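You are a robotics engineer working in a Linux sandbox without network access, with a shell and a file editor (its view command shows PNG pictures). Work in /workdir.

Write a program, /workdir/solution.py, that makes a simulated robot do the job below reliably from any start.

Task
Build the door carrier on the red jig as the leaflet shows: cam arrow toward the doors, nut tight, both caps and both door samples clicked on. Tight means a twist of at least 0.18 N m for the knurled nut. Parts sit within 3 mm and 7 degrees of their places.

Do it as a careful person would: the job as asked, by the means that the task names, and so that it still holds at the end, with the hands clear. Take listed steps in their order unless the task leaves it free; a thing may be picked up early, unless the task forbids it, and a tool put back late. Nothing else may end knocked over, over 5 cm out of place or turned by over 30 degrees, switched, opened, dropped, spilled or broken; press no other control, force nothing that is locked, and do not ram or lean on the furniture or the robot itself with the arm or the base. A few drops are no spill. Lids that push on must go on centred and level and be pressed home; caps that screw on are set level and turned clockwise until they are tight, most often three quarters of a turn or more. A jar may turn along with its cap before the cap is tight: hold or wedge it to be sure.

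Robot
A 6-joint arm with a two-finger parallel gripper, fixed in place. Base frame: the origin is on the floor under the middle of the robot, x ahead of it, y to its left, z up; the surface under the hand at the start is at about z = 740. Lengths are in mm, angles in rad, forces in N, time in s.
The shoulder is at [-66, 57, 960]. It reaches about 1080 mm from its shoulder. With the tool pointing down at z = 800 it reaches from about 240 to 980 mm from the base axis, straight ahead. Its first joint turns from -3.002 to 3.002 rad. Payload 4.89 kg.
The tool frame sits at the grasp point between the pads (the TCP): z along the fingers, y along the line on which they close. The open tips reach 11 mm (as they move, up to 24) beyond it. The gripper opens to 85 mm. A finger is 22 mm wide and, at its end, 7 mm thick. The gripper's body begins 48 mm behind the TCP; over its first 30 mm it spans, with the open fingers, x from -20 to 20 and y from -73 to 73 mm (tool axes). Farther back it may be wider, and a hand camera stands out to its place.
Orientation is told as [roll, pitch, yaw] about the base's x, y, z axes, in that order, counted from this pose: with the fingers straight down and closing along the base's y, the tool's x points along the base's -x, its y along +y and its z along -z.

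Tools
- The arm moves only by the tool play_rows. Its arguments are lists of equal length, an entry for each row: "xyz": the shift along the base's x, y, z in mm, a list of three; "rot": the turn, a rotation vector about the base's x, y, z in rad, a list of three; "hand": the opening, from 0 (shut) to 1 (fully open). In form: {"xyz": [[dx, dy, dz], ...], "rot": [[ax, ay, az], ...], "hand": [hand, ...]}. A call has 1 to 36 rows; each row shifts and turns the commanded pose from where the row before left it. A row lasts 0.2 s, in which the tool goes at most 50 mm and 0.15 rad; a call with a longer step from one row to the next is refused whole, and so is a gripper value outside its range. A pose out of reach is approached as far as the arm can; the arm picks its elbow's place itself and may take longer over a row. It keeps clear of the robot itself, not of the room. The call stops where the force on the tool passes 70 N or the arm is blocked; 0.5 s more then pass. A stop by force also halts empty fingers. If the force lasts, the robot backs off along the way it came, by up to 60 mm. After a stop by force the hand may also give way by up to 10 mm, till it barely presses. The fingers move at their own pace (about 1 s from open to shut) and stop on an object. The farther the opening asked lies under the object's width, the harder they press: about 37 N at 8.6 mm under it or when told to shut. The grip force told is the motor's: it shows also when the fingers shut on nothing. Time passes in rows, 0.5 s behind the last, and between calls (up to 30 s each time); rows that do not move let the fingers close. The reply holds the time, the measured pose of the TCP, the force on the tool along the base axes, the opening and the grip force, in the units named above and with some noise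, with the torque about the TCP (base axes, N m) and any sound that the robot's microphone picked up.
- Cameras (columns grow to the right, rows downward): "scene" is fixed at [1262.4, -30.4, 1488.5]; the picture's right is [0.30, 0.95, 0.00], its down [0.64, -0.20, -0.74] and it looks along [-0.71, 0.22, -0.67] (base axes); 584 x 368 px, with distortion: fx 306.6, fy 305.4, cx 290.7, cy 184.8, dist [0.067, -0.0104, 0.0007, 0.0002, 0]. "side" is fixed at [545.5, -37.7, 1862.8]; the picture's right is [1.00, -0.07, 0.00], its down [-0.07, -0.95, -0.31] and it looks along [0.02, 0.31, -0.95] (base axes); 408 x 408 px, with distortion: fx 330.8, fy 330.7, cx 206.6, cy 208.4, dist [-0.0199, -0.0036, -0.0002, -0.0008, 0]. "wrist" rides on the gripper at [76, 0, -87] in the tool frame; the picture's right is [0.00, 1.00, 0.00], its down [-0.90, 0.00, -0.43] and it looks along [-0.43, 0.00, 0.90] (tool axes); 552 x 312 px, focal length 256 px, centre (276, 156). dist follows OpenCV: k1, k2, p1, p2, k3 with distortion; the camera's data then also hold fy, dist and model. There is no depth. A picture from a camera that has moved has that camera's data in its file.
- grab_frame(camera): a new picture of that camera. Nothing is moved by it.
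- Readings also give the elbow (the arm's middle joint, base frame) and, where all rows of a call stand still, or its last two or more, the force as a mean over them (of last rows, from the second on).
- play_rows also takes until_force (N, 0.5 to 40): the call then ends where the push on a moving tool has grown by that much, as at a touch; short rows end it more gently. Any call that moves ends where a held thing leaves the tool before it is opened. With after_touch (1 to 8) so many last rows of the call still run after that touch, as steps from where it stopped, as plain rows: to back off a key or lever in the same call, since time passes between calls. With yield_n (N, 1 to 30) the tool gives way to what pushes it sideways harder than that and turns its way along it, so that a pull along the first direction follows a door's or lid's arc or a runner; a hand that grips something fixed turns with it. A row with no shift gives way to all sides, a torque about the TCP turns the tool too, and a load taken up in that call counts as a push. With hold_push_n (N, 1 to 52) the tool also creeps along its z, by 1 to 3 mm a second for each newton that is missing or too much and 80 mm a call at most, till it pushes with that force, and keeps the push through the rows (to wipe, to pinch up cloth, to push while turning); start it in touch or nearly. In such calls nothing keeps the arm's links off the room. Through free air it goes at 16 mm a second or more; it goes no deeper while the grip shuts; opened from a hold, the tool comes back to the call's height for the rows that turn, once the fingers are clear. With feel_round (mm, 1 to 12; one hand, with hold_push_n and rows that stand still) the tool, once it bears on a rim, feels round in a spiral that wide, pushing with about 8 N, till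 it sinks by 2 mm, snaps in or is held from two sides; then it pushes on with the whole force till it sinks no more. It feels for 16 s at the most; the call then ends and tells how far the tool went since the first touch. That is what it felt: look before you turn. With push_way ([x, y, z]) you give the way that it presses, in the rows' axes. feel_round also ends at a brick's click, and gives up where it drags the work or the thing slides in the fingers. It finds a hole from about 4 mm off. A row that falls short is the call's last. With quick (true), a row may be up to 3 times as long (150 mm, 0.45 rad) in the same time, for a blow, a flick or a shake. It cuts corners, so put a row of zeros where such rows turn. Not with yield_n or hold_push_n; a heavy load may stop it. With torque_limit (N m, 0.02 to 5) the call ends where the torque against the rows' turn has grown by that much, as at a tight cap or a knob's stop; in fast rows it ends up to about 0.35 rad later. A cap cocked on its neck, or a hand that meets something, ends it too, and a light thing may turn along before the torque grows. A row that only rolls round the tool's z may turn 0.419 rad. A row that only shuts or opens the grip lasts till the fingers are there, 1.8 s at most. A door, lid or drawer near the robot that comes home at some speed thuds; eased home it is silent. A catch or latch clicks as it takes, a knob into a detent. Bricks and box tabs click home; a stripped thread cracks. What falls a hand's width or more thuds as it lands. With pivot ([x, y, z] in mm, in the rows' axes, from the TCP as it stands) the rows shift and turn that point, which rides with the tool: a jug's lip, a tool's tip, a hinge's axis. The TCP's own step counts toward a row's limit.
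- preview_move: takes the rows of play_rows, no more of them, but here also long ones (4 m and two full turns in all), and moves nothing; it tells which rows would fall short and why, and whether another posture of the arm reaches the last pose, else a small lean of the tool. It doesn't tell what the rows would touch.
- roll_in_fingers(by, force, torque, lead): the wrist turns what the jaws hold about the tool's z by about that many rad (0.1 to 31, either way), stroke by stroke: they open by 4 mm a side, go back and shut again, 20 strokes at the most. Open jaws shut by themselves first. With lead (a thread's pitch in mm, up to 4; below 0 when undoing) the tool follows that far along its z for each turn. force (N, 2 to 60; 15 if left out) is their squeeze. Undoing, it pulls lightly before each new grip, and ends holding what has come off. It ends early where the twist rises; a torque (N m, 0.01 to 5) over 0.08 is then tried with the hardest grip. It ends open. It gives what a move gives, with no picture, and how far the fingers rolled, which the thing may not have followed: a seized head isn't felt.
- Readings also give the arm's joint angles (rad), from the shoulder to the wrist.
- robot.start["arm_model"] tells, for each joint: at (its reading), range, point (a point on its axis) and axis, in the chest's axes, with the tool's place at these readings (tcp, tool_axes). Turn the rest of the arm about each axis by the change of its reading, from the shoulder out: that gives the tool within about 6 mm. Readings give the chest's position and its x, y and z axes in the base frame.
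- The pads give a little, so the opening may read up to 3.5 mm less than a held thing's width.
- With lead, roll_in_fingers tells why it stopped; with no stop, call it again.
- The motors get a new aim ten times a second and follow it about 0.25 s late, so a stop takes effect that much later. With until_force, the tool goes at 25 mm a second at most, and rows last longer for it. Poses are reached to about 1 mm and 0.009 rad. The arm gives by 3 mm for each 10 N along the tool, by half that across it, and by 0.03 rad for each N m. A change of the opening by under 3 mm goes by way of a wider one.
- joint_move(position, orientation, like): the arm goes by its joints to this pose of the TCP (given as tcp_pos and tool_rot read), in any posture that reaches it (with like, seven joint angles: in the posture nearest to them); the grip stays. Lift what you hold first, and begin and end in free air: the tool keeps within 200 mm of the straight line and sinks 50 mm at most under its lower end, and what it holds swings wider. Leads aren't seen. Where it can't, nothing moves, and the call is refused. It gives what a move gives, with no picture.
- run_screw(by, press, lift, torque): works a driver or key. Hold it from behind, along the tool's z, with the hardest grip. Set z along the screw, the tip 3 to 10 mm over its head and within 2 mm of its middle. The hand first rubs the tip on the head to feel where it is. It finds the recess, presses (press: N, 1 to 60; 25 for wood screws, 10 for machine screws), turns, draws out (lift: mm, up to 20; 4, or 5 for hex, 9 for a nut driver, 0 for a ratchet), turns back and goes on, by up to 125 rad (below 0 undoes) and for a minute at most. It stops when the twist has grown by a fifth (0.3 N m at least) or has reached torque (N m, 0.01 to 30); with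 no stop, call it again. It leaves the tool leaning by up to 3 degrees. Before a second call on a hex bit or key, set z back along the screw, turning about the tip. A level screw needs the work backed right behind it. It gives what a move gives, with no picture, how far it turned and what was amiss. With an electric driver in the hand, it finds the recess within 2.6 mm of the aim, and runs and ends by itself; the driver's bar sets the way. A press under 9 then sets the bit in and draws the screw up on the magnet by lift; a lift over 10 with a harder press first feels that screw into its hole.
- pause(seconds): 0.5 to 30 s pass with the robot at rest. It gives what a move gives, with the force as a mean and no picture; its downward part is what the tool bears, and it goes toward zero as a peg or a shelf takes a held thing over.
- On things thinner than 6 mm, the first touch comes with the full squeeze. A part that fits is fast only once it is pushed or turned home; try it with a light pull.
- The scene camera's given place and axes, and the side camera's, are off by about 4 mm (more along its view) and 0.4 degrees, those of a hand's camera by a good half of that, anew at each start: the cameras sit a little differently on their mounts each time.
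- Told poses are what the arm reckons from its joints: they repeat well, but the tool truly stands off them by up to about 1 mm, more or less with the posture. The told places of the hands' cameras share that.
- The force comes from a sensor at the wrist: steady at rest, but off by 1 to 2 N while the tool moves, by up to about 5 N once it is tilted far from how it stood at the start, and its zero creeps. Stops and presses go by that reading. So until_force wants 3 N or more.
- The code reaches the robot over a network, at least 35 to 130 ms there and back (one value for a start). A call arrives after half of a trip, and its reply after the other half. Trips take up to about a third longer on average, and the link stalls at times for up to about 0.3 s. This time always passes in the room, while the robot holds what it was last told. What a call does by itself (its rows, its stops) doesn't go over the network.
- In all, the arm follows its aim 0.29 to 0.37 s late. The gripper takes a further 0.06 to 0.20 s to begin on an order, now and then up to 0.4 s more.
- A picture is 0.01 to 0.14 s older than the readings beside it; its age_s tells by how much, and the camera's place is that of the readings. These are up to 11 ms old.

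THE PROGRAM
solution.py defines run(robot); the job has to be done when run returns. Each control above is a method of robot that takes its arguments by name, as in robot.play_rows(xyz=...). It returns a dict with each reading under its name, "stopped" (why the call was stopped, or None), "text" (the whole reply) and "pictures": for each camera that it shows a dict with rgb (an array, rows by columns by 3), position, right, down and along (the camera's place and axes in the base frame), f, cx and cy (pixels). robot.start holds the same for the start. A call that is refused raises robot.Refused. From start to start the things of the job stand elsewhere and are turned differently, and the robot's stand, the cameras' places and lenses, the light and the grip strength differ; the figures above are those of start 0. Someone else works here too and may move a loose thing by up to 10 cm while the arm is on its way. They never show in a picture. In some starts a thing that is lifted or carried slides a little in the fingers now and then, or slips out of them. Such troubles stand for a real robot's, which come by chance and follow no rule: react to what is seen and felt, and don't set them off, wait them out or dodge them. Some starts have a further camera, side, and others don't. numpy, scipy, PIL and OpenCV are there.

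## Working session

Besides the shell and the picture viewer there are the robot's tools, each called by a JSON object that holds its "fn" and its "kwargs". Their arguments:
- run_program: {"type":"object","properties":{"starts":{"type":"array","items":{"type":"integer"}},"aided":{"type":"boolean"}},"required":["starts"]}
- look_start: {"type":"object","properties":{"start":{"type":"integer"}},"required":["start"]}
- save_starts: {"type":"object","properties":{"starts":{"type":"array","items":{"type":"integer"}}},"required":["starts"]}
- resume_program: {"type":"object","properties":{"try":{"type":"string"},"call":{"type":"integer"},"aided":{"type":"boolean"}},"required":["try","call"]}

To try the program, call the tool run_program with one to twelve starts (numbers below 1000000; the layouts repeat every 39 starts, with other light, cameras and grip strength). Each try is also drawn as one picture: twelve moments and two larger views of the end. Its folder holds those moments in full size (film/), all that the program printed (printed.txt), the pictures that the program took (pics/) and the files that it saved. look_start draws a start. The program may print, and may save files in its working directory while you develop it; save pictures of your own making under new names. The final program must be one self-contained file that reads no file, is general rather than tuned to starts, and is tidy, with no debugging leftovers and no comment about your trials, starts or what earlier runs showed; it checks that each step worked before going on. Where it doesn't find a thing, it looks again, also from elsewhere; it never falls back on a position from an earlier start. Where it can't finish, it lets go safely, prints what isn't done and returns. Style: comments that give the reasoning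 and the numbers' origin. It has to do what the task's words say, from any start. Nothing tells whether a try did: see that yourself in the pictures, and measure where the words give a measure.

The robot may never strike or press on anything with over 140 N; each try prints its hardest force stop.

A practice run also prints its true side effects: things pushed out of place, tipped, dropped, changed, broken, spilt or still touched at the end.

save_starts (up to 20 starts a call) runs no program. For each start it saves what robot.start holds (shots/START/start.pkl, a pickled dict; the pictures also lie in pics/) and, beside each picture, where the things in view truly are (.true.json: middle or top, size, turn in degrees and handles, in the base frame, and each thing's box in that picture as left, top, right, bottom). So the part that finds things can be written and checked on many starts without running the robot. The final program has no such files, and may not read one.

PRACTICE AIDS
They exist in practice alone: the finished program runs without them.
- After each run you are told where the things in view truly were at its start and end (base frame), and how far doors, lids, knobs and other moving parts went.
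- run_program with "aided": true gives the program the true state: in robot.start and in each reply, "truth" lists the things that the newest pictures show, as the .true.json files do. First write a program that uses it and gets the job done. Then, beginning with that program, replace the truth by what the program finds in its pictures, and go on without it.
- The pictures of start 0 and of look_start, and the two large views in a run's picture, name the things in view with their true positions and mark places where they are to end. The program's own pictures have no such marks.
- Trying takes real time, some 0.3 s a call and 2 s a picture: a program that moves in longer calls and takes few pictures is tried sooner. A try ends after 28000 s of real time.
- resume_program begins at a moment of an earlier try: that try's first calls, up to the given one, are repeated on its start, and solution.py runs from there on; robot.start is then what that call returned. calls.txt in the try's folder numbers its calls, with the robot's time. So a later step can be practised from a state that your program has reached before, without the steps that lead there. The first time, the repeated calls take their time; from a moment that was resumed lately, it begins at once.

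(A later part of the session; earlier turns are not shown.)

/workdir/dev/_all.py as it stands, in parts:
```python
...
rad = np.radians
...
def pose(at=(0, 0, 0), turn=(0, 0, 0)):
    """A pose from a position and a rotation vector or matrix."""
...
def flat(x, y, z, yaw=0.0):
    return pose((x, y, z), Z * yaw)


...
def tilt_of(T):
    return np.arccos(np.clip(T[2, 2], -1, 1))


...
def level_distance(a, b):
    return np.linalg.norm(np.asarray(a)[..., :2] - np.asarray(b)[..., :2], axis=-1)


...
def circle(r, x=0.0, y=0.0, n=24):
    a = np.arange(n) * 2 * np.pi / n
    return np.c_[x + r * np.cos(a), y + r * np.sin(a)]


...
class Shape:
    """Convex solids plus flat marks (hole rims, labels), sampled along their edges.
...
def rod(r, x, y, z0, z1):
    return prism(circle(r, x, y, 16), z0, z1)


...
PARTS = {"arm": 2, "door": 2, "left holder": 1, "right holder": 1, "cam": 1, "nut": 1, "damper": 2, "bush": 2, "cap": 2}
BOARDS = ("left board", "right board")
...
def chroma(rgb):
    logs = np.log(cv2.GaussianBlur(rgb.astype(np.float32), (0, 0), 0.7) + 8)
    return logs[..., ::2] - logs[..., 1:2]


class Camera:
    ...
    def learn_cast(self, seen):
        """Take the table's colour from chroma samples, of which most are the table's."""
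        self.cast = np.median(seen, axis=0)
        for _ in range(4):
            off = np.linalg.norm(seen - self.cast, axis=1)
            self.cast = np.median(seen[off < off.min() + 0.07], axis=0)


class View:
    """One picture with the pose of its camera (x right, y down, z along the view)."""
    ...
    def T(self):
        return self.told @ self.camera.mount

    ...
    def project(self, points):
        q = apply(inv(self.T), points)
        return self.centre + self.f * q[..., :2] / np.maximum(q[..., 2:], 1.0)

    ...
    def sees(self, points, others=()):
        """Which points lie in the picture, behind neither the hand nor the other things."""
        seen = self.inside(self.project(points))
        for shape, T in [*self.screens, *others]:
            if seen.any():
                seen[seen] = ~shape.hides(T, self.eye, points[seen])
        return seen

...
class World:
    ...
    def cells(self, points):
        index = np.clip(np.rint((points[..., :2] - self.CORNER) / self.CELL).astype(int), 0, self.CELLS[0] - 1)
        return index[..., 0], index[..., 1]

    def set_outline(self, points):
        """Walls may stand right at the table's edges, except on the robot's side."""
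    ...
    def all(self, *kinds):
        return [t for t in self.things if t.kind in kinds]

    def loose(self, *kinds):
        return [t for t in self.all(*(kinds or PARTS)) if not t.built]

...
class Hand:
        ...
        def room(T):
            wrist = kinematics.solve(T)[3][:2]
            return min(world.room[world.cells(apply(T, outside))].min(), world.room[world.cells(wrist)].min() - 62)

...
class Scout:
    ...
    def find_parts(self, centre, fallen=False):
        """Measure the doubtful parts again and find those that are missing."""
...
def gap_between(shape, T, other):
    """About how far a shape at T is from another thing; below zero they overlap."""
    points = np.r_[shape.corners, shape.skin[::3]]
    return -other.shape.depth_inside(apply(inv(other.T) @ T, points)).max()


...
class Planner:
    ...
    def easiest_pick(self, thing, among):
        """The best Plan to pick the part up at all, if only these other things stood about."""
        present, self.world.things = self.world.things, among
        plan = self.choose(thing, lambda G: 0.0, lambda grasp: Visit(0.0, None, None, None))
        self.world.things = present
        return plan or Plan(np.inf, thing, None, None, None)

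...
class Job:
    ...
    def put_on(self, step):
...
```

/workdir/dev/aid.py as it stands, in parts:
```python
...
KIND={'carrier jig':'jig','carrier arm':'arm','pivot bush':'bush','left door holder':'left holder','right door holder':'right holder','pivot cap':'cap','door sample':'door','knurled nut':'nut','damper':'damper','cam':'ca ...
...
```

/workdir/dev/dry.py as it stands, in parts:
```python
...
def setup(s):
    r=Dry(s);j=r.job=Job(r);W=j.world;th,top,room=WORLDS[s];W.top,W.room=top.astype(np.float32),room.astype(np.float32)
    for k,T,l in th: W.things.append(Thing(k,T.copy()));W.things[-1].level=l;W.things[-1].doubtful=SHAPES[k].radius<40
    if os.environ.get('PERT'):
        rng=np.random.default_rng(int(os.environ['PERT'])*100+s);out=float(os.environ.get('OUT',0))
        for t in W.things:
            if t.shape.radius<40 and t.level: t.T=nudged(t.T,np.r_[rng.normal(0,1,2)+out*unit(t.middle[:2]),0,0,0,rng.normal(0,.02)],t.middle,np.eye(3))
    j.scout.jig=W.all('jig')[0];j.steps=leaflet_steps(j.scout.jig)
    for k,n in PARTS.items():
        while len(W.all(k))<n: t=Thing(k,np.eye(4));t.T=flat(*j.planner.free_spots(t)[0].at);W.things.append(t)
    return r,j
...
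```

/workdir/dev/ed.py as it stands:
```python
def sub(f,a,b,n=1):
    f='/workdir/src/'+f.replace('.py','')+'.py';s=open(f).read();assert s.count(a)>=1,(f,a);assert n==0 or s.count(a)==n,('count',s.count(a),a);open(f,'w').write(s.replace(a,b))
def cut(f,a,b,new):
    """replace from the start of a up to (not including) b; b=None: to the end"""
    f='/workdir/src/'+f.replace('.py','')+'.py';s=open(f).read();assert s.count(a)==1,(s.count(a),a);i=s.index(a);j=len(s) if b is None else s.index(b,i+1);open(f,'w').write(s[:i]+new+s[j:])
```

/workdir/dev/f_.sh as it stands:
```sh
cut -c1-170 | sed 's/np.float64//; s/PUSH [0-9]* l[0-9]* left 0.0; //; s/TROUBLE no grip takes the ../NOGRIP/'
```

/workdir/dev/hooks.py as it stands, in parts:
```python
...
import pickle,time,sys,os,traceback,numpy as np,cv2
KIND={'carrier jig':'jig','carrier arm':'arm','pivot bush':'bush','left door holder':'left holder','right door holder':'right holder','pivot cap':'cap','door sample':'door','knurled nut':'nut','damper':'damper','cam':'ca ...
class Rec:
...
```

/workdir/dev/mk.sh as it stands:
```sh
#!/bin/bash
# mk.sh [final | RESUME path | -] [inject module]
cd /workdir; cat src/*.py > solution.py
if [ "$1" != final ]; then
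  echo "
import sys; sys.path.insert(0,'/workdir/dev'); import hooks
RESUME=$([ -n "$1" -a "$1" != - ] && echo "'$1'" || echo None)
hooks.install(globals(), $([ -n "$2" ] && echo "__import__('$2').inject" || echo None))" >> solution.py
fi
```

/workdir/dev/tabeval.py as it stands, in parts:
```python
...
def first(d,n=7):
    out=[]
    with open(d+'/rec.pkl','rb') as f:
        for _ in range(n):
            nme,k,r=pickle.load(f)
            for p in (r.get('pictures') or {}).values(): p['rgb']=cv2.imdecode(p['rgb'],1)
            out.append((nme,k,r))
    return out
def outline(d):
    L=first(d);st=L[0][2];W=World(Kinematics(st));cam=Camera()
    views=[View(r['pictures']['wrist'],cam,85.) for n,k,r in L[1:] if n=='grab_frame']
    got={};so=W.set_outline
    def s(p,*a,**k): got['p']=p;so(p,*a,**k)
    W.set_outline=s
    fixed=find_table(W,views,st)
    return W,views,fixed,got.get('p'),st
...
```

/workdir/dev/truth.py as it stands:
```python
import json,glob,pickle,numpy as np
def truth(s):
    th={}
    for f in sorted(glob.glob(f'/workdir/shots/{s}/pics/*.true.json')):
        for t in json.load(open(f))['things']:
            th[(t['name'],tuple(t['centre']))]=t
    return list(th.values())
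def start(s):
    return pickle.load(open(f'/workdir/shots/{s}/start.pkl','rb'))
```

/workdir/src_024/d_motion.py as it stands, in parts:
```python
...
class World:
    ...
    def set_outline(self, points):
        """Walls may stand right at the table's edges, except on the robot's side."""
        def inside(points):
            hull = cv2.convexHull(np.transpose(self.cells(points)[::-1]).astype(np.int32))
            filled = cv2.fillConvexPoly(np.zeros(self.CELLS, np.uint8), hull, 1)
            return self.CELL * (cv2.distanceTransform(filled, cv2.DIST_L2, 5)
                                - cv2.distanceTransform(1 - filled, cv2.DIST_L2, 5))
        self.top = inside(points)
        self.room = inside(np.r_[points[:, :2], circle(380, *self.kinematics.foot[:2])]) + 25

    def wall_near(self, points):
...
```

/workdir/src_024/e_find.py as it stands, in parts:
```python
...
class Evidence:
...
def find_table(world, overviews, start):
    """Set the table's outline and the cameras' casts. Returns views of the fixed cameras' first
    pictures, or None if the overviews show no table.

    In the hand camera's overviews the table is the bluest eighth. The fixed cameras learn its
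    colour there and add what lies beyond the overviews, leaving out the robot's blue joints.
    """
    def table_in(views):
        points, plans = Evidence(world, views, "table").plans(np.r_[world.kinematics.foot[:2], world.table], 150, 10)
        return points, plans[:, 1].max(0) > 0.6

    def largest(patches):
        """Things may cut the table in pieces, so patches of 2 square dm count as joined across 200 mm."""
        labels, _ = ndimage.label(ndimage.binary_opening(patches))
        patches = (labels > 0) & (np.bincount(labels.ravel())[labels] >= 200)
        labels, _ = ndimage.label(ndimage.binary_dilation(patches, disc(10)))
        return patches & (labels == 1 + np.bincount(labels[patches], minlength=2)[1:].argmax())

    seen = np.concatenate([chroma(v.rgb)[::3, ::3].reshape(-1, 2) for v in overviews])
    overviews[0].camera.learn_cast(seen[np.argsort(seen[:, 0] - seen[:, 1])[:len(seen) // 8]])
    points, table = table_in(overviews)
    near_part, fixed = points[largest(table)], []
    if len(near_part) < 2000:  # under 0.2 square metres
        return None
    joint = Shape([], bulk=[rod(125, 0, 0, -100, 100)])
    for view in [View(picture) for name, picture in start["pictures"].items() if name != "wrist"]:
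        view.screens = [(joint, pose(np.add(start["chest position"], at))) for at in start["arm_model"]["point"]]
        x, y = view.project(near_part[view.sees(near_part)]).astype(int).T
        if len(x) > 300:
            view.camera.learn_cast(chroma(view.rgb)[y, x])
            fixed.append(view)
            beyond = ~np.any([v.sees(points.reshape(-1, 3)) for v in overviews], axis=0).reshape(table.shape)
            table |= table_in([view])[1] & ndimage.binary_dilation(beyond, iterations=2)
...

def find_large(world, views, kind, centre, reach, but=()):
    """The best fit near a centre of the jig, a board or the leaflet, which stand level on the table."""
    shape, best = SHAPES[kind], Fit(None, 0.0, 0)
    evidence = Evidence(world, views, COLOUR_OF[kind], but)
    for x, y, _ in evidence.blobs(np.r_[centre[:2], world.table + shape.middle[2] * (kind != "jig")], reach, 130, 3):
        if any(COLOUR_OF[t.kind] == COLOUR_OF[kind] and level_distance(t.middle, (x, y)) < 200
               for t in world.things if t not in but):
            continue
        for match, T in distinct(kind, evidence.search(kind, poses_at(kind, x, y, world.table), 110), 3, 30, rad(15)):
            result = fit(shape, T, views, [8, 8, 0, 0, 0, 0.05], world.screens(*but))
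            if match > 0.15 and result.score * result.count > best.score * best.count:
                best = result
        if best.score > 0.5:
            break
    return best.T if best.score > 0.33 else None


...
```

View /tmp/a.png

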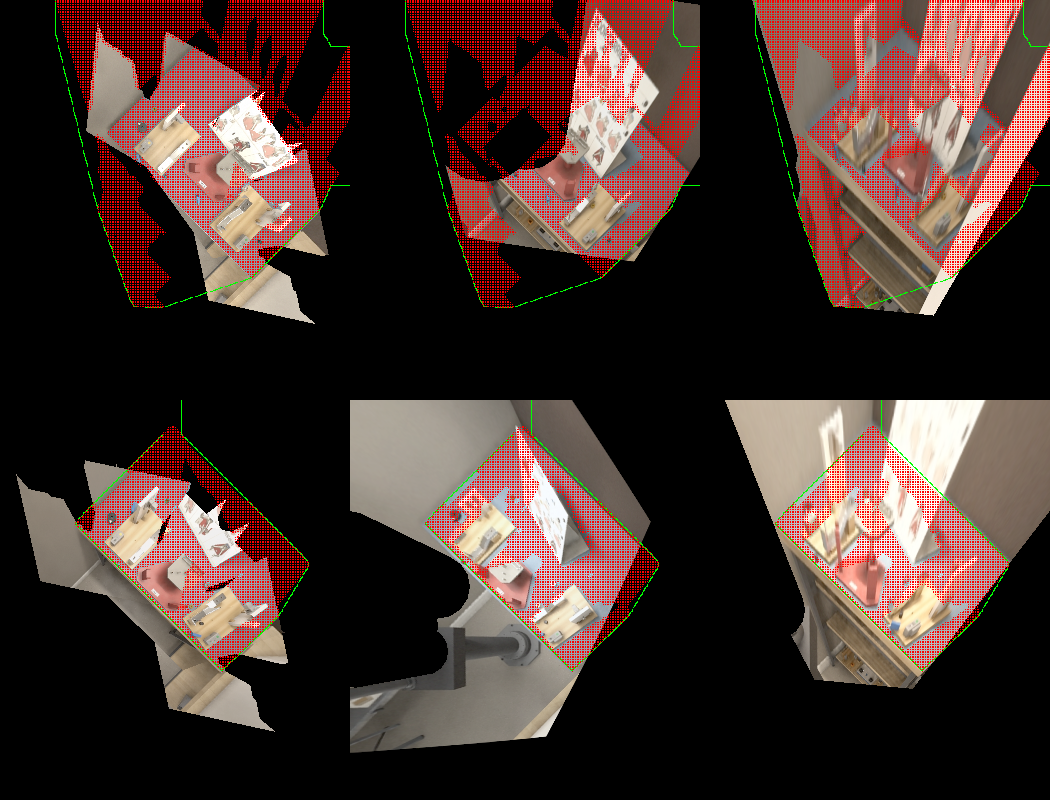

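```bash
cd /workdir/dev; export OMP_NUM_THREADS=1 OPENBLAS_NUM_THREADS=1; cat > e2_.py <<'E'
from tabeval import *
import truth as tr
out=[]
for d in sorted(glob.glob('/workdir/runs/0*/rec.pkl')):
    d=os.path.dirname(d);s=int(d.split('start')[1])
    try: L=first(d)
    except Exception: continue
    if [n for n,k,r in L[1:]]!=['play_rows','grab_frame']*3 or 'arm_model' not in L[0][2] or abs(L[2][2]['tcp_pos'][2]-1130)>5 or s in [o[0] for o in out]: continue
    W,views,fixed,p,st=outline(d);out.append((s,))
    P=W.CORNER+W.CELL*np.argwhere(W.top>0);P=P[P[:,0]<1440]
    ang=min((0,45),key=lambda a:np.prod(np.ptp(P@flat(0,0,0,rad(a))[:2,:2],axis=0)));q=P@flat(0,0,0,rad(ang))[:2,:2]
    parts=[np.array(t['centre']) for t in tr.truth(s%39) if KIND.get(t['name']) in PARTS]
    print(s,s%39,'fixed',len(fixed),'of',len(st['pictures'])-1,ang,q.min(0).round(),q.max(0).round(),np.ptp(q,axis=0).round(),'fill %.2f'%(len(P)*25/np.prod(np.ptp(q,axis=0))),'top',round(float(min(W.top[W.cells(c)] for c in parts))),'room',round(float(min(W.room[W.cells(c)] for c in parts))),flush=True)
E
python e2_.py > o1.txt; python - <<'E'
from ed import *
cut('e_find.py','''    joint = Shape([], bulk=[rod(125''','''def find_large(world''','''    world.set_outline(near_part)
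    covered = np.any([view.sees(points.reshape(-1, 3)) for view in overviews], axis=0).reshape(table.shape)
    inside = world.top[world.cells(points)]
    joint = Shape([], bulk=[rod(125, 0, 0, -100, 100)])
    for view in [View(picture) for name, picture in start["pictures"].items() if name != "wrist"]:
        view.screens = [(joint, pose(np.add(start["chest position"], at))) for at in start["arm_model"]["point"]]
        x, y = view.project(near_part[view.sees(near_part)]).astype(int).T
        if len(x) > 300:
            view.camera.learn_cast(chroma(view.rgb)[y, x])
            claimed = ndimage.binary_erosion(table_in([view])[1], iterations=2)  # its pose is off by up to 20 mm here
            if (claimed & covered & (inside < -30)).sum() < 0.03 * (claimed & (inside > 0)).sum():
                fixed.append(view)
                table |= claimed & ndimage.binary_dilation(~covered, iterations=2)
    world.set_outline(points[largest(table)])
    return fixed


''')
sub('e_find.py','''    colour there and add what lies beyond the overviews, leaving out the robot's blue joints.
''','''    colour there and add what lies beyond the overviews, leaving out the robot's blue joints.
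    One that sees table where the overviews show none has learnt a wrong colour, and is not used.
''')
E
python e2_.py > o2.txt; paste -d'\n' o1.txt o2.txt | cut -c1-110
```

```text
Traceback (most recent call last):
  File "/workdir/dev/e2_.py", line 8, in <module>
    if [n for n,k,r in L[1:]]!=['play_rows','grab_frame']*3 or 'arm_model' not in L[0][2] or abs(L[2][2]['tcp_pos'][2]-1130)>5 or s in [o[0] for o in out]: continue
                                                                                                 ~~~~~~~^^^^^^^^^^^
KeyError: 'tcp_pos'
Traceback (most recent call last):
  File "/workdir/dev/e2_.py", line 8, in <module>
    if [n for n,k,r in L[1:]]!=['play_rows','grab_frame']*3 or 'arm_model' not in L[0][2] or abs(L[2][2]['tcp_pos'][2]-1130)>5 or s in [o[0] for o in out]: continue
                                                                                                 ~~~~~~~^^^^^^^^^^^
KeyError: 'tcp_pos'
```

```bash
cd /workdir/dev; export OMP_NUM_THREADS=1 OPENBLAS_NUM_THREADS=1; sed -i "s/L\[2\]\[2\]\['tcp_pos'\]/L[1][2]['tcp_pos']/" e2_.py; python e2_.py > o2.txt; cp ../src/e_find.py /tmp/e_new.py; cp ../src_024/e_find.py ../src/e_find.py; python e2_.py > o1.txt; cp /tmp/e_new.py ../src/e_find.py;  paste -d'|' o1.txt o2.txt | sed 's/\. */ /g; s/fixed //g' | cut -c1-170
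```

```text
0 0 2 of 2 45 [ 417 -764 ] [1237 481 ] [ 820 1245 ] fill 0 99 top 70 room 110|0 0 2 of 2 45 [ 417 -764 ] [1237 481 ] [ 820 1245 ] fill 0 97 top 70 room 109
10 10 2 of 2 45 [ 460 -757 ] [1273 474 ] [ 813 1230 ] fill 1 00 top 21 room 127|10 10 2 of 2 45 [ 460 -757 ] [1259 474 ] [ 799 1230 ] fill 0 99 top 21 room 120
13 13 2 of 2 45 [ 417 -714 ] [1230 523 ] [ 813 1237 ] fill 0 98 top 67 room 172|13 13 2 of 2 45 [ 417 -700 ] [1223 523 ] [ 806 1223 ] fill 0 98 top 67 room 165
16 16 2 of 2 0 [ 560 -600 ] [1390 650 ] [ 830 1250 ] fill 1 00 top 35 room 150|16 16 2 of 2 0 [ 560 -600 ] [1380 630 ] [ 820 1230 ] fill 0 99 top 35 room 150
19 19 2 of 2 45 [ 566 -714 ] [1379 537 ] [ 813 1252 ] fill 1 00 top 105 room 169|19 19 2 of 2 45 [ 566 -707 ] [1365 523 ] [ 799 1230 ] fill 1 00 top 105 room 162
2 2 2 of 2 45 [ 509 -707 ] [1351 544 ] [ 841 1252 ] fill 0 99 top 98 room 151|2 2 2 of 2 45 [ 516 -707 ] [1336 530 ] [ 820 1237 ] fill 1 00 top 91 room 151
27 27 2 of 2 45 [ 467 -757 ] [1280 481 ] [ 813 1237 ] fill 0 97 top 49 room 162|27 27 2 of 2 45 [ 467 -757 ] [1273 474 ] [ 806 1230 ] fill 0 96 top 49 room 159
3 3 2 of 2 45 [ 410 -707 ] [1223 530 ] [ 813 1237 ] fill 0 97 top 32 room 158|3 3 2 of 2 45 [ 417 -707 ] [1223 516 ] [ 806 1223 ] fill 0 97 top 25 room 155
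34 34 2 of 2 45 [ 601 -757 ] [1428 495 ] [ 827 1252 ] fill 0 98 top 21 room 173|34 34 2 of 2 45 [ 608 -757 ] [1428 481 ] [ 820 1237 ] fill 0 98 top 14 room 173
37 37 2 of 2 45 [ 460 -672 ] [1287 587 ] [ 827 1259 ] fill 1 00 top 25 room 176|37 37 2 of 2 45 [ 467 -672 ] [1280 587 ] [ 813 1259 ] fill 0 99 top 18 room 176
4 4 2 of 2 45 [ 467 -764 ] [1280 488 ] [ 813 1252 ] fill 1 00 top 60 room 158|4 4 2 of 2 45 [ 467 -764 ] [1266 474 ] [ 799 1237 ] fill 1 00 top 60 room 151
5 5 2 of 2 45 [ 417 -658 ] [1237 580 ] [ 820 1237 ] fill 1 00 top 25 room 162|5 5 2 of 2 45 [ 417 -658 ] [1223 566 ] [ 806 1223 ] fill 1 00 top 25 room 155
21 21 2 of 2 45 [ 410 -806 ] [1223 445 ] [ 813 1252 ] fill 0 98 top 49 room 165|21 21 2 of 2 45 [ 417 -806 ] [1223 431 ] [ 806 1237 ] fill 0 98 top 42 room 161
6 6 2 of 2 45 [ 417 -707 ] [1223 530 ] [ 806 1237 ] fill 1 00 top 21 room 158|6 6 2 of 2 45 [ 417 -707 ] [1223 523 ] [ 806 1230 ] fill 0 99 top 21 room 155
8 8 2 of 2 45 [ 417 -714 ] [1230 537 ] [ 813 1252 ] fill 0 98 top 42 room 148|8 8 2 of 2 45 [ 417 -714 ] [1223 523 ] [ 806 1237 ] fill 0 97 top 42 room 134
11 11 2 of 2 45 [ 509 -608 ] [1329 643 ] [ 820 1252 ] fill 0 98 top 49 room 179|11 11 2 of 2 45 [ 509 -608 ] [1329 622 ] [ 820 1230 ] fill 0 98 top 46 room 179
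45 6 2 of 2 45 [ 417 -714 ] [1259 559 ] [ 841 1273 ] fill 0 97 top 21 room 167|45 6 2 of 2 45 [ 417 -714 ] [1245 544 ] [ 827 1259 ] fill 0 98 top 21 room 162
47 8 2 of 2 45 [ 410 -700 ] [1216 523 ] [ 806 1223 ] fill 1 00 top 49 room 134|47 8 2 of 2 45 [ 410 -700 ] [1216 516 ] [ 806 1216 ] fill 0 99 top 49 room 127
7 7 2 of 2 45 [ 559 -813 ] [1386 424 ] [ 827 1237 ] fill 0 98 top 39 room 183|7 7 2 of 2 45 [ 566 -813 ] [1386 424 ] [ 820 1237 ] fill 0 97 top 35 room 183
18 18 2 of 2 45 [ 566 -714 ] [1407 544 ] [ 841 1259 ] fill 0 99 top 25 room 162|18 18 2 of 2 45 [ 566 -714 ] [1393 530 ] [ 827 1245 ] fill 0 99 top 25 room 155
22 22 2 of 2 45 [ 566 -764 ] [1379 474 ] [ 813 1237 ] fill 0 99 top 63 room 125|22 22 2 of 2 45 [ 566 -757 ] [1379 467 ] [ 813 1223 ] fill 0 99 top 63 room 120
24 24 2 of 2 45 [ 559 -764 ] [1407 495 ] [ 849 1259 ] fill 0 99 top 25 room 171|24 24 2 of 2 45 [ 566 -757 ] [1393 481 ] [ 827 1237 ] fill 0 99 top 21 room 169
31 31 2 of 2 45 [ 516 -615 ] [1322 629 ] [ 806 1245 ] fill 0 99 top 11 room 169|31 31 2 of 2 45 [ 516 -615 ] [1322 622 ] [ 806 1237 ] fill 0 98 top 11 room 169
32 32 2 of 2 45 [ 438 -806 ] [1273 460 ] [ 834 1266 ] fill 0 94 top 25 room 169|32 32 2 of 2 45 [ 453 -806 ] [1273 445 ] [ 820 1252 ] fill 0 94 top 18 room 165
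46 7 2 of 2 45 [ 559 -813 ] [1393 467 ] [ 834 1280 ] fill 0 98 top 42 room 183|46 7 2 of 2 45 [ 559 -813 ] [1379 453 ] [ 820 1266 ] fill 0 98 top 42 room 183
55 16 2 of 2 0 [ 550 -610 ] [1390 650 ] [ 840 1260 ] fill 0 99 top 45 room 155|55 16 2 of 2 0 [ 570 -610 ] [1390 630 ] [ 820 1240 ] fill 0 99 top 25 room 150
58 19 2 of 2 45 [ 566 -707 ] [1393 544 ] [ 827 1252 ] fill 0 99 top 105 room 162|58 19 2 of 2 45 [ 566 -707 ] [1379 523 ] [ 813 1230 ] fill 0 99 top 105 room 162
66 27 2 of 2 45 [ 460 -764 ] [1287 488 ] [ 827 1252 ] fill 1 00 top 56 room 165|66 27 2 of 2 45 [ 467 -757 ] [1280 474 ] [ 813 1230 ] fill 1 00 top 49 room 162
76 37 2 of 2 45 [ 460 -651 ] [1287 573 ] [ 827 1223 ] fill 0 98 top 25 room 165|76 37 2 of 2 45 [ 460 -651 ] [1273 573 ] [ 813 1223 ] fill 0 98 top 25 room 165
86 8 2 of 2 45 [ 382 -707 ] [1252 530 ] [ 870 1237 ] fill 0 98 top 63 room 141|86 8 2 of 2 45 [ 403 -707 ] [1237 523 ] [ 834 1230 ] fill 0 99 top 49 room 134
100 22 2 of 2 45 [ 559 -757 ] [1386 481 ] [ 827 1237 ] fill 0 99 top 67 room 134|100 22 2 of 2 45 [ 566 -757 ] [1372 481 ] [ 806 1237 ] fill 1 00 top 63 room 134
101 23 2 of 2 45 [ 509 -608 ] [1336 629 ] [ 827 1237 ] fill 0 99 top 18 room 186|101 23 2 of 2 45 [ 509 -608 ] [1329 629 ] [ 820 1237 ] fill 0 98 top 18 room 183
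102 24 2 of 2 45 [ 566 -757 ] [1386 474 ] [ 820 1230 ] fill 0 97 top 21 room 169|102 24 2 of 2 45 [ 566 -757 ] [1372 474 ] [ 806 1230 ] fill 0 98 top 21 room 169
103 25 2 of 2 45 [ 410 -757 ] [1216 474 ] [ 806 1230 ] fill 0 99 top 28 room 183|103 25 2 of 2 45 [ 410 -757 ] [1202 474 ] [ 792 1230 ] fill 0 98 top 28 room 181
104 26 2 of 2 45 [ 410 -615 ] [1230 622 ] [ 820 1237 ] fill 0 97 top 35 room 158|104 26 2 of 2 45 [ 410 -615 ] [1230 622 ] [ 820 1237 ] fill 0 96 top 35 room 158
105 27 2 of 2 45 [ 460 -757 ] [1280 495 ] [ 820 1252 ] fill 0 99 top 56 room 162|105 27 2 of 2 45 [ 467 -757 ] [1280 481 ] [ 813 1237 ] fill 0 98 top 49 room 162
106 28 2 of 2 0 [ 460 -860 ] [1300 380 ] [ 840 1240 ] fill 0 98 top 10 room 163|106 28 2 of 2 0 [ 470 -860 ] [1280 370 ] [ 810 1230 ] fill 0 98 top 5 room 153
107 29 2 of 2 45 [ 467 -757 ] [1280 481 ] [ 813 1237 ] fill 0 96 top 56 room 144|107 29 2 of 2 45 [ 467 -757 ] [1266 481 ] [ 799 1237 ] fill 0 96 top 56 room 144
108 30 2 of 2 45 [ 516 -608 ] [1336 629 ] [ 820 1237 ] fill 0 99 top 21 room 214|108 30 2 of 2 45 [ 516 -601 ] [1322 622 ] [ 806 1223 ] fill 0 99 top 21 room 214
109 31 2 of 2 45 [ 516 -615 ] [1329 629 ] [ 813 1245 ] fill 1 00 top 11 room 172|109 31 2 of 2 45 [ 516 -615 ] [1315 629 ] [ 799 1245 ] fill 0 99 top 11 room 172
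110 32 2 of 2 45 [ 460 -806 ] [1287 438 ] [ 827 1245 ] fill 0 97 top 21 room 169|110 32 2 of 2 45 [ 460 -806 ] [1280 431 ] [ 820 1237 ] fill 0 96 top 21 room 165
111 33 2 of 2 45 [ 509 -714 ] [1322 544 ] [ 813 1259 ] fill 0 99 top 32 room 176|111 33 2 of 2 45 [ 516 -700 ] [1308 530 ] [ 792 1230 ] fill 1 00 top 25 room 169
113 35 2 of 2 45 [ 552 -806 ] [1386 431 ] [ 834 1237 ] fill 0 97 top 25 room 232|113 35 2 of 2 45 [ 566 -806 ] [1372 424 ] [ 806 1230 ] fill 0 98 top 11 room 232
114 36 2 of 2 45 [ 552 -757 ] [1421 481 ] [ 870 1237 ] fill 0 96 top 39 room 169|114 36 2 of 2 45 [ 566 -757 ] [1400 474 ] [ 834 1230 ] fill 0 97 top 25 room 169
117 0 2 of 2 45 [ 403 -750 ] [1223 495 ] [ 820 1245 ] fill 0 98 top 77 room 123|117 0 2 of 2 45 [ 417 -750 ] [1223 481 ] [ 806 1230 ] fill 0 98 top 70 room 113
118 1 2 of 2 45 [ 516 -665 ] [1351 594 ] [ 834 1259 ] fill 0 98 top 70 room 176|118 1 2 of 2 45 [ 516 -665 ] [1336 580 ] [ 820 1245 ] fill 0 99 top 70 room 176
163 7 2 of 2 45 [ 566 -806 ] [1421 460 ] [ 856 1266 ] fill 0 98 top 35 room 179|163 7 2 of 2 45 [ 566 -799 ] [1407 445 ] [ 841 1245 ] fill 0 98 top 35 room 172
168 12 2 of 2 0 [-210 -350 ] [1435 1295 ] [1645 1645 ] fill 0 79 top 130 room 155|168 12 1 of 2 45 [ 566 -806 ] [1379 424 ] [ 813 1230 ] fill 0 98 top 25 room 127
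171 15 2 of 2 45 [ 467 -658 ] [1301 608 ] [ 834 1266 ] fill 0 99 top 14 room 172|171 15 2 of 2 45 [ 467 -658 ] [1287 594 ] [ 820 1252 ] fill 0 98 top 14 room 158
172 16 2 of 2 0 [ 560 -610 ] [1390 630 ] [ 830 1240 ] fill 1 00 top 35 room 150|172 16 2 of 2 0 [ 570 -610 ] [1390 630 ] [ 820 1240 ] fill 0 99 top 25 room 150
174 18 2 of 2 45 [ 552 -707 ] [1379 552 ] [ 827 1259 ] fill 0 98 top 32 room 158|174 18 2 of 2 45 [ 566 -700 ] [1372 537 ] [ 806 1237 ] fill 0 99 top 25 room 151
175 19 2 of 2 45 [ 566 -707 ] [1400 537 ] [ 834 1245 ] fill 0 99 top 105 room 158|175 19 2 of 2 45 [ 566 -707 ] [1379 523 ] [ 813 1230 ] fill 0 99 top 105 room 158
178 22 2 of 2 45 [ 552 -757 ] [1393 481 ] [ 841 1237 ] fill 0 96 top 74 room 131|178 22 2 of 2 45 [ 566 -757 ] [1379 474 ] [ 813 1230 ] fill 0 97 top 63 room 127
189 33 2 of 2 45 [ 516 -707 ] [1315 544 ] [ 799 1252 ] fill 0 98 top 25 room 176|189 33 2 of 2 45 [ 516 -700 ] [1301 530 ] [ 785 1230 ] fill 0 98 top 21 room 169
190 34 2 of 2 45 [ 608 -757 ] [1442 481 ] [ 834 1237 ] fill 0 98 top 14 room 179|190 34 2 of 2 45 [ 608 -757 ] [1428 481 ] [ 820 1237 ] fill 0 98 top 14 room 179
191 35 2 of 2 45 [ 559 -806 ] [1379 424 ] [ 820 1230 ] fill 0 99 top 18 room 228|191 35 2 of 2 45 [ 559 -806 ] [1372 424 ] [ 813 1230 ] fill 0 99 top 18 room 225
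192 36 2 of 2 45 [ 566 -764 ] [1400 481 ] [ 834 1245 ] fill 0 99 top 25 room 176|192 36 2 of 2 45 [ 566 -764 ] [1386 467 ] [ 820 1230 ] fill 0 99 top 25 room 176
194 38 2 of 2 45 [ 467 -665 ] [1280 580 ] [ 813 1245 ] fill 0 95 top 25 room 165|194 38 2 of 2 45 [ 467 -658 ] [1266 573 ] [ 799 1230 ] fill 0 95 top 25 room 158
```

```bash
cd /workdir/dev; export OMP_NUM_THREADS=1 OPENBLAS_NUM_THREADS=1; python - <<'E'
from ed import *
sub('d_motion.py','''        self.top = inside(points)
        self.room = inside(np.r_[points[:, :2], circle(380, *self.kinematics.foot[:2])]) + 25
''','''        self.top = inside(points) + 5  # the points lie on a grid of 10 mm
        self.room = inside(np.r_[points[:, :2], circle(380, *self.kinematics.foot[:2])])
''')
s=open('dry.py').read()
s=s.replace("room.astype(np.float32)\n","room.astype(np.float32)-35\n");open('dry.py','w').write(s)
E
grep -n "world.room\|self.room" ../src/*.py | cut -c1-150; (PERT=5 python dry.py $(seq 0 2 38) > d1.txt 2>&1 & PERT=5 python dry.py $(seq 1 2 38) > d2.txt 2>&1; wait); sort -n d1.txt d2.txt | sed 's/np.float64//g' | cut -c1-220
```

```text
../src/d_motion.py:109:        self.room = np.full(self.CELLS, 1e3, np.float32)  # mm from where a wall may stand
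../src/d_motion.py:123:        self.room = inside(np.r_[points[:, :2], circle(380, *self.kinematics.foot[:2])])
../src/d_motion.py:127:        room = self.room[self.cells(points)]
../src/d_motion.py:131:            self.room = self.room - (room.min() + 15) * np.exp(-(apart / 400) ** 2)
../src/d_motion.py:180:                  self.room[self.cells(rim)].min(), self.room[self.cells(joints[:2])].min() - 62)
../src/d_motion.py:323:            return min(world.room[world.cells(apply(T, outside))].min(), world.room[world.cells(wrist)].min() - 62)
../src/g_grasp.py:271:                      + 0.3 * np.minimum(world.room[cells], 170) - 0.05 * away - 40 * (away < 50)
0 damper 1.4 l19/0; cam 1.1 l21/0  | 570s cpu22
1 cap 2.8 l30/30  | 552s cpu24
2 nut 1.4 l20/15; bush 3.4 l9/30; bush 5.4 l2/45  | 570s cpu25
3 damper 12.3 l30/52; >table t89; damper 6.0 l44/45; nut 1.5 l34/0; cap 12.4 l30/45; >table t91; cap 2.6 l31/30; >table t1  | 644s cpu28
4 damper 12.0 l45/38; >table t89; damper 5.6 l59/30; PUSH 15 l0 left 0.0  | 609s cpu25
5 cap 3.6 l30/30; out [-7, 21, 39]B; PUSH 45 l0 left 0.0  | 605s cpu25
6   | 550s cpu20
7 damper 4.0 l30/30; door 1.7 l30/23; >table t1; nut 4.5 l30/30  | 580s cpu26
8   | 566s cpu21
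9 cap 2.8 l30/30  | 563s cpu22
10 cap 12.5 l30/45; >table t91; cap 2.6 l31/30; >table t1; PUSH 15 l0 left 0.0  | 634s cpu26
11 nut 3.1 l30/30; out [-5, -22, 39]B; bush 5.8 l30/30; PUSH 75 l0 left 0.0 {'reach line_up': (-8.772302361398374)} | 602s cpu27
12 damper 4.1 l15/15  | 556s cpu23
13 damper 10.2 l0/8; >table t89; damper 3.2 l29/38; >table t0; bush 3.1 l22/15  | 619s cpu23
14 nut 3.2 l22/22  | 569s cpu22
15   | 548s cpu20
16 door 0.3 l0/0; >table t0; cam 9.8 l38/38; left holder 5.2 l45/45; PUSH 75 l0 left 0.0; door 0.7 l15/8; >table t1 {'reach line_up': (-6.279708585413914)} | 646s cpu37
17   | 576s cpu20
18 door 0.3 l0/0; >table t0; damper 3.8 l15/15; door 0.9 l15/8; >table t1; nut 2.8 l30/30; bush 3.9 l30/30  | 620s cpu26
19 damper 3.9 l15/15; cap 4.2 l3/45; door 0.5 l0/0; >table t0; cap 1.7 l23/15; PUSH 30 l0 left 0.0  | 654s cpu31
20   | 570s cpu21
21   | 529s cpu18
22 damper 4.0 l30/30; door 1.1 l15/8; >table t1; cap 3.0 l30/30  | 607s cpu26
23   | 533s cpu20
24 damper 3.5 l0/0; bush 4.1 l22/22  | 534s cpu27
25   | 554s cpu20
26   | 574s cpu20
27 damper 9.3 l0/0; >table t90; damper 3.2 l30/38; >table t0; bush 4.9 l11/30; cap 3.9 l6/52; >table t0  | 674s cpu34
28   | 556s cpu19
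29   | 531s cpu21
30 damper 6.2 l45/45; out [12, -30, 32]B  | 530s cpu19
31 damper 1.9 l15/8; >table t1; TROUBLE no grip takes the bush to its seat @left bush  | 320s cpu17
32   | 547s cpu18
33 door 0.6 l15/8; >table t1; nut 2.9 l30/30  | 592s cpu26
34 cam 3.2 l34/30; >table t1; PUSH 105 l10 left 0.0; bush 4.4 l26/45; >table t1; door 2.5 l30/30  | 642s cpu31
35 damper 4.0 l30/30  | 529s cpu21
36 damper 5.5 l30/30; nut 2.9 l30/30  | 547s cpu19
37 bush 4.5 l31/30; >table t1; cap 10.8 l31/15; out [-20, 13, 38]B; >table t91; cap 2.6 l31/30; >table t1  | 638s cpu28
38   | 542s cpu20
```

```bash
cd /workdir/dev; export OMP_NUM_THREADS=1 OPENBLAS_NUM_THREADS=1; python dry.py 31; PERT=6 python dry.py 31; cat > e_.py <<'E'
from dry import *
os.environ['PERT']='5'
r,j=setup(31);W=j.world;P=j.planner
try:
    j.scout.find_parts(j.scout.jig.middle)
    for step in j.steps: j.put_on(step)
except Trouble as e: print(e)
b=W.loose('bush')[0];print(b.T.round(2),np.degrees(tilt_of(b.T)),b.level,'room',W.room[W.cells(b.middle)],'top',W.top[W.cells(b.middle)],level_distance(b.middle,W.kinematics.foot))
for t in W.things:
    if t is not b and gap_between(b.shape,b.T,t)<120: print(t.kind,t.built,round(gap_between(b.shape,b.T,t),1),(t.middle-b.middle).round())
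print('easiest',P.easiest_pick(b,W.things).cost,'alone',P.easiest_pick(b,[b]).cost,'boards only',P.easiest_pick(b,W.all(*BOARDS)).cost)
W.room+=35;print('more room',P.easiest_pick(b,W.things).cost)
import truth as tr
print([(t['centre'],t.get('tilt')) for t in tr.truth(31) if t['name']=='pivot bush'])
E
python e_.py
```

```text
31 damper 1.7 l15/8; out [-8, 8, 43]B; >table t1; bush 4.4 l8/8  | 575s cpu26
31 damper 1.7 l15/8; >table t1; TROUBLE no grip takes the bush to its seat @left bush  | 319s cpu20
no grip takes the bush to its seat
[[  1.    -0.     0.   768.69]
 [  0.     1.     0.   488.44]
 [  0.     0.     1.   748.15]
 [  0.     0.     0.     1.  ]] 0.0 True room 361.0 top 371.0 860.673964189647
jig False 103.6 [-217.   78.   57.]
right board False -3.4 [ -35. -200.   10.]
leaflet False -5.0 [-28. 230. 119.]
easiest inf alone 0.9261474752565207 boards only 1.2279549959125216
more room inf
[([294.0, 498.0, 744.0], 0), ([768.0, 487.0, 752.0], 44)]
```

```bash
cd /workdir/runs; for d in *_start109 *_start31; do echo $d; grep "PICK bush\|>> .*bush\|locate bush\|built" $d/log.txt | cut -c1-150; done; cd ..; bash dev/mk.sh
```

```text
022_start109
36 99/32   locate bush 1 0.86 0.60 lead 5.74 level 2 tilt 0.00 [294.3 496.7 740.0] truth[-0.3 1.3 0.1] t0
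38 102/34   locate bush 2 0.83 0.70 lead 9.00 level 2 tilt 0.00 [294.4 496.8 740.0] truth[-0.4 1.2 0.1] t0
40 109/35   locate bush 1 0.84 0.65 lead 3.01 level 1 tilt 42.64 [770.1 483.9 747.6] truth[-0.4 1.1 1.6] t44
42 112/37   locate bush 2 0.78 0.71 lead 3.67 level 1 tilt 44.07 [769.3 483.8 749.6] truth[0.4 1.2 -0.3] t44
330 907/116 PICK bush cost 1.04 lean [0.0 0.0] w 26.00 [0.0 0.0 25.2] open 39.00 to fetch [585.7 379.0 855.9]
350 950/118 >> right bush: on
350 950/118 PICK bush cost 2.98 lean [29.2 15.0] w 26.00 [1.8 0.0 27.5] open 39.00 to fetch [363.1 600.6 858.1]
361 976/120 >> left bush: the bush slipped out of the fingers
368 988/123   locate bush 1 0.10 0.00 lead 0.00 level 0 tilt 37.30 [657.4 513.4 758.5] truth[-18.2 -39.4 -6.5] t180
370 991/125   locate bush 1 0.87 0.33 lead 1.93 level 2 tilt 0.00 [637.5 475.0 751.0] truth[0.5 1.0 0.1] t180
372 994/127   locate bush 2 0.83 0.56 lead 3.63 level 2 tilt 0.00 [637.7 474.8 751.0] truth[0.3 1.2 0.1] t180
372 994/127 PICK bush cost 2.40 lean [15.0 15.0] w 26.00 [1.8 0.0 27.5] open 39.00 to fetch [362.8 600.4 858.1]
390 1038/130 >> left bush: on
555 1371/159 >> The door carrier is built.
020_start31
38 120/48   locate bush 1 0.88 0.60 lead 5.70 level True tilt 0.00 [295.4 496.8 740.0] truth[-1.4 1.2 0.1] t0
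40 123/50   locate bush 2 0.82 0.69 lead 4.61 level True tilt 0.00 [295.4 497.0 740.0] truth[-1.4 1.0 0.1] t0
42 129/52   locate bush 1 0.79 0.64 lead 2.70 level False tilt 47.63 [771.2 483.5 749.9] truth[-1.1 1.5 -0.5] t44
44 133/53   locate bush 2 0.84 0.74 lead 2.31 level False tilt 44.25 [770.8 483.1 748.6] truth[-1.1 1.8 0.6] t44
198 605/80 PICK bush cost 1.04 lean [0.0 0.0] w 26.00 [0.0 0.0 25.2] open 39.00 to seat
217 643/81 >> right bush: on
217 643/82 PICK bush cost 4.13 lean [16.8 30.0] w 26.00 [3.7 0.0 27.7] open 33.00 to seat
234 681/83 >> left bush: on
344 906/95 >> The door carrier is built.
```

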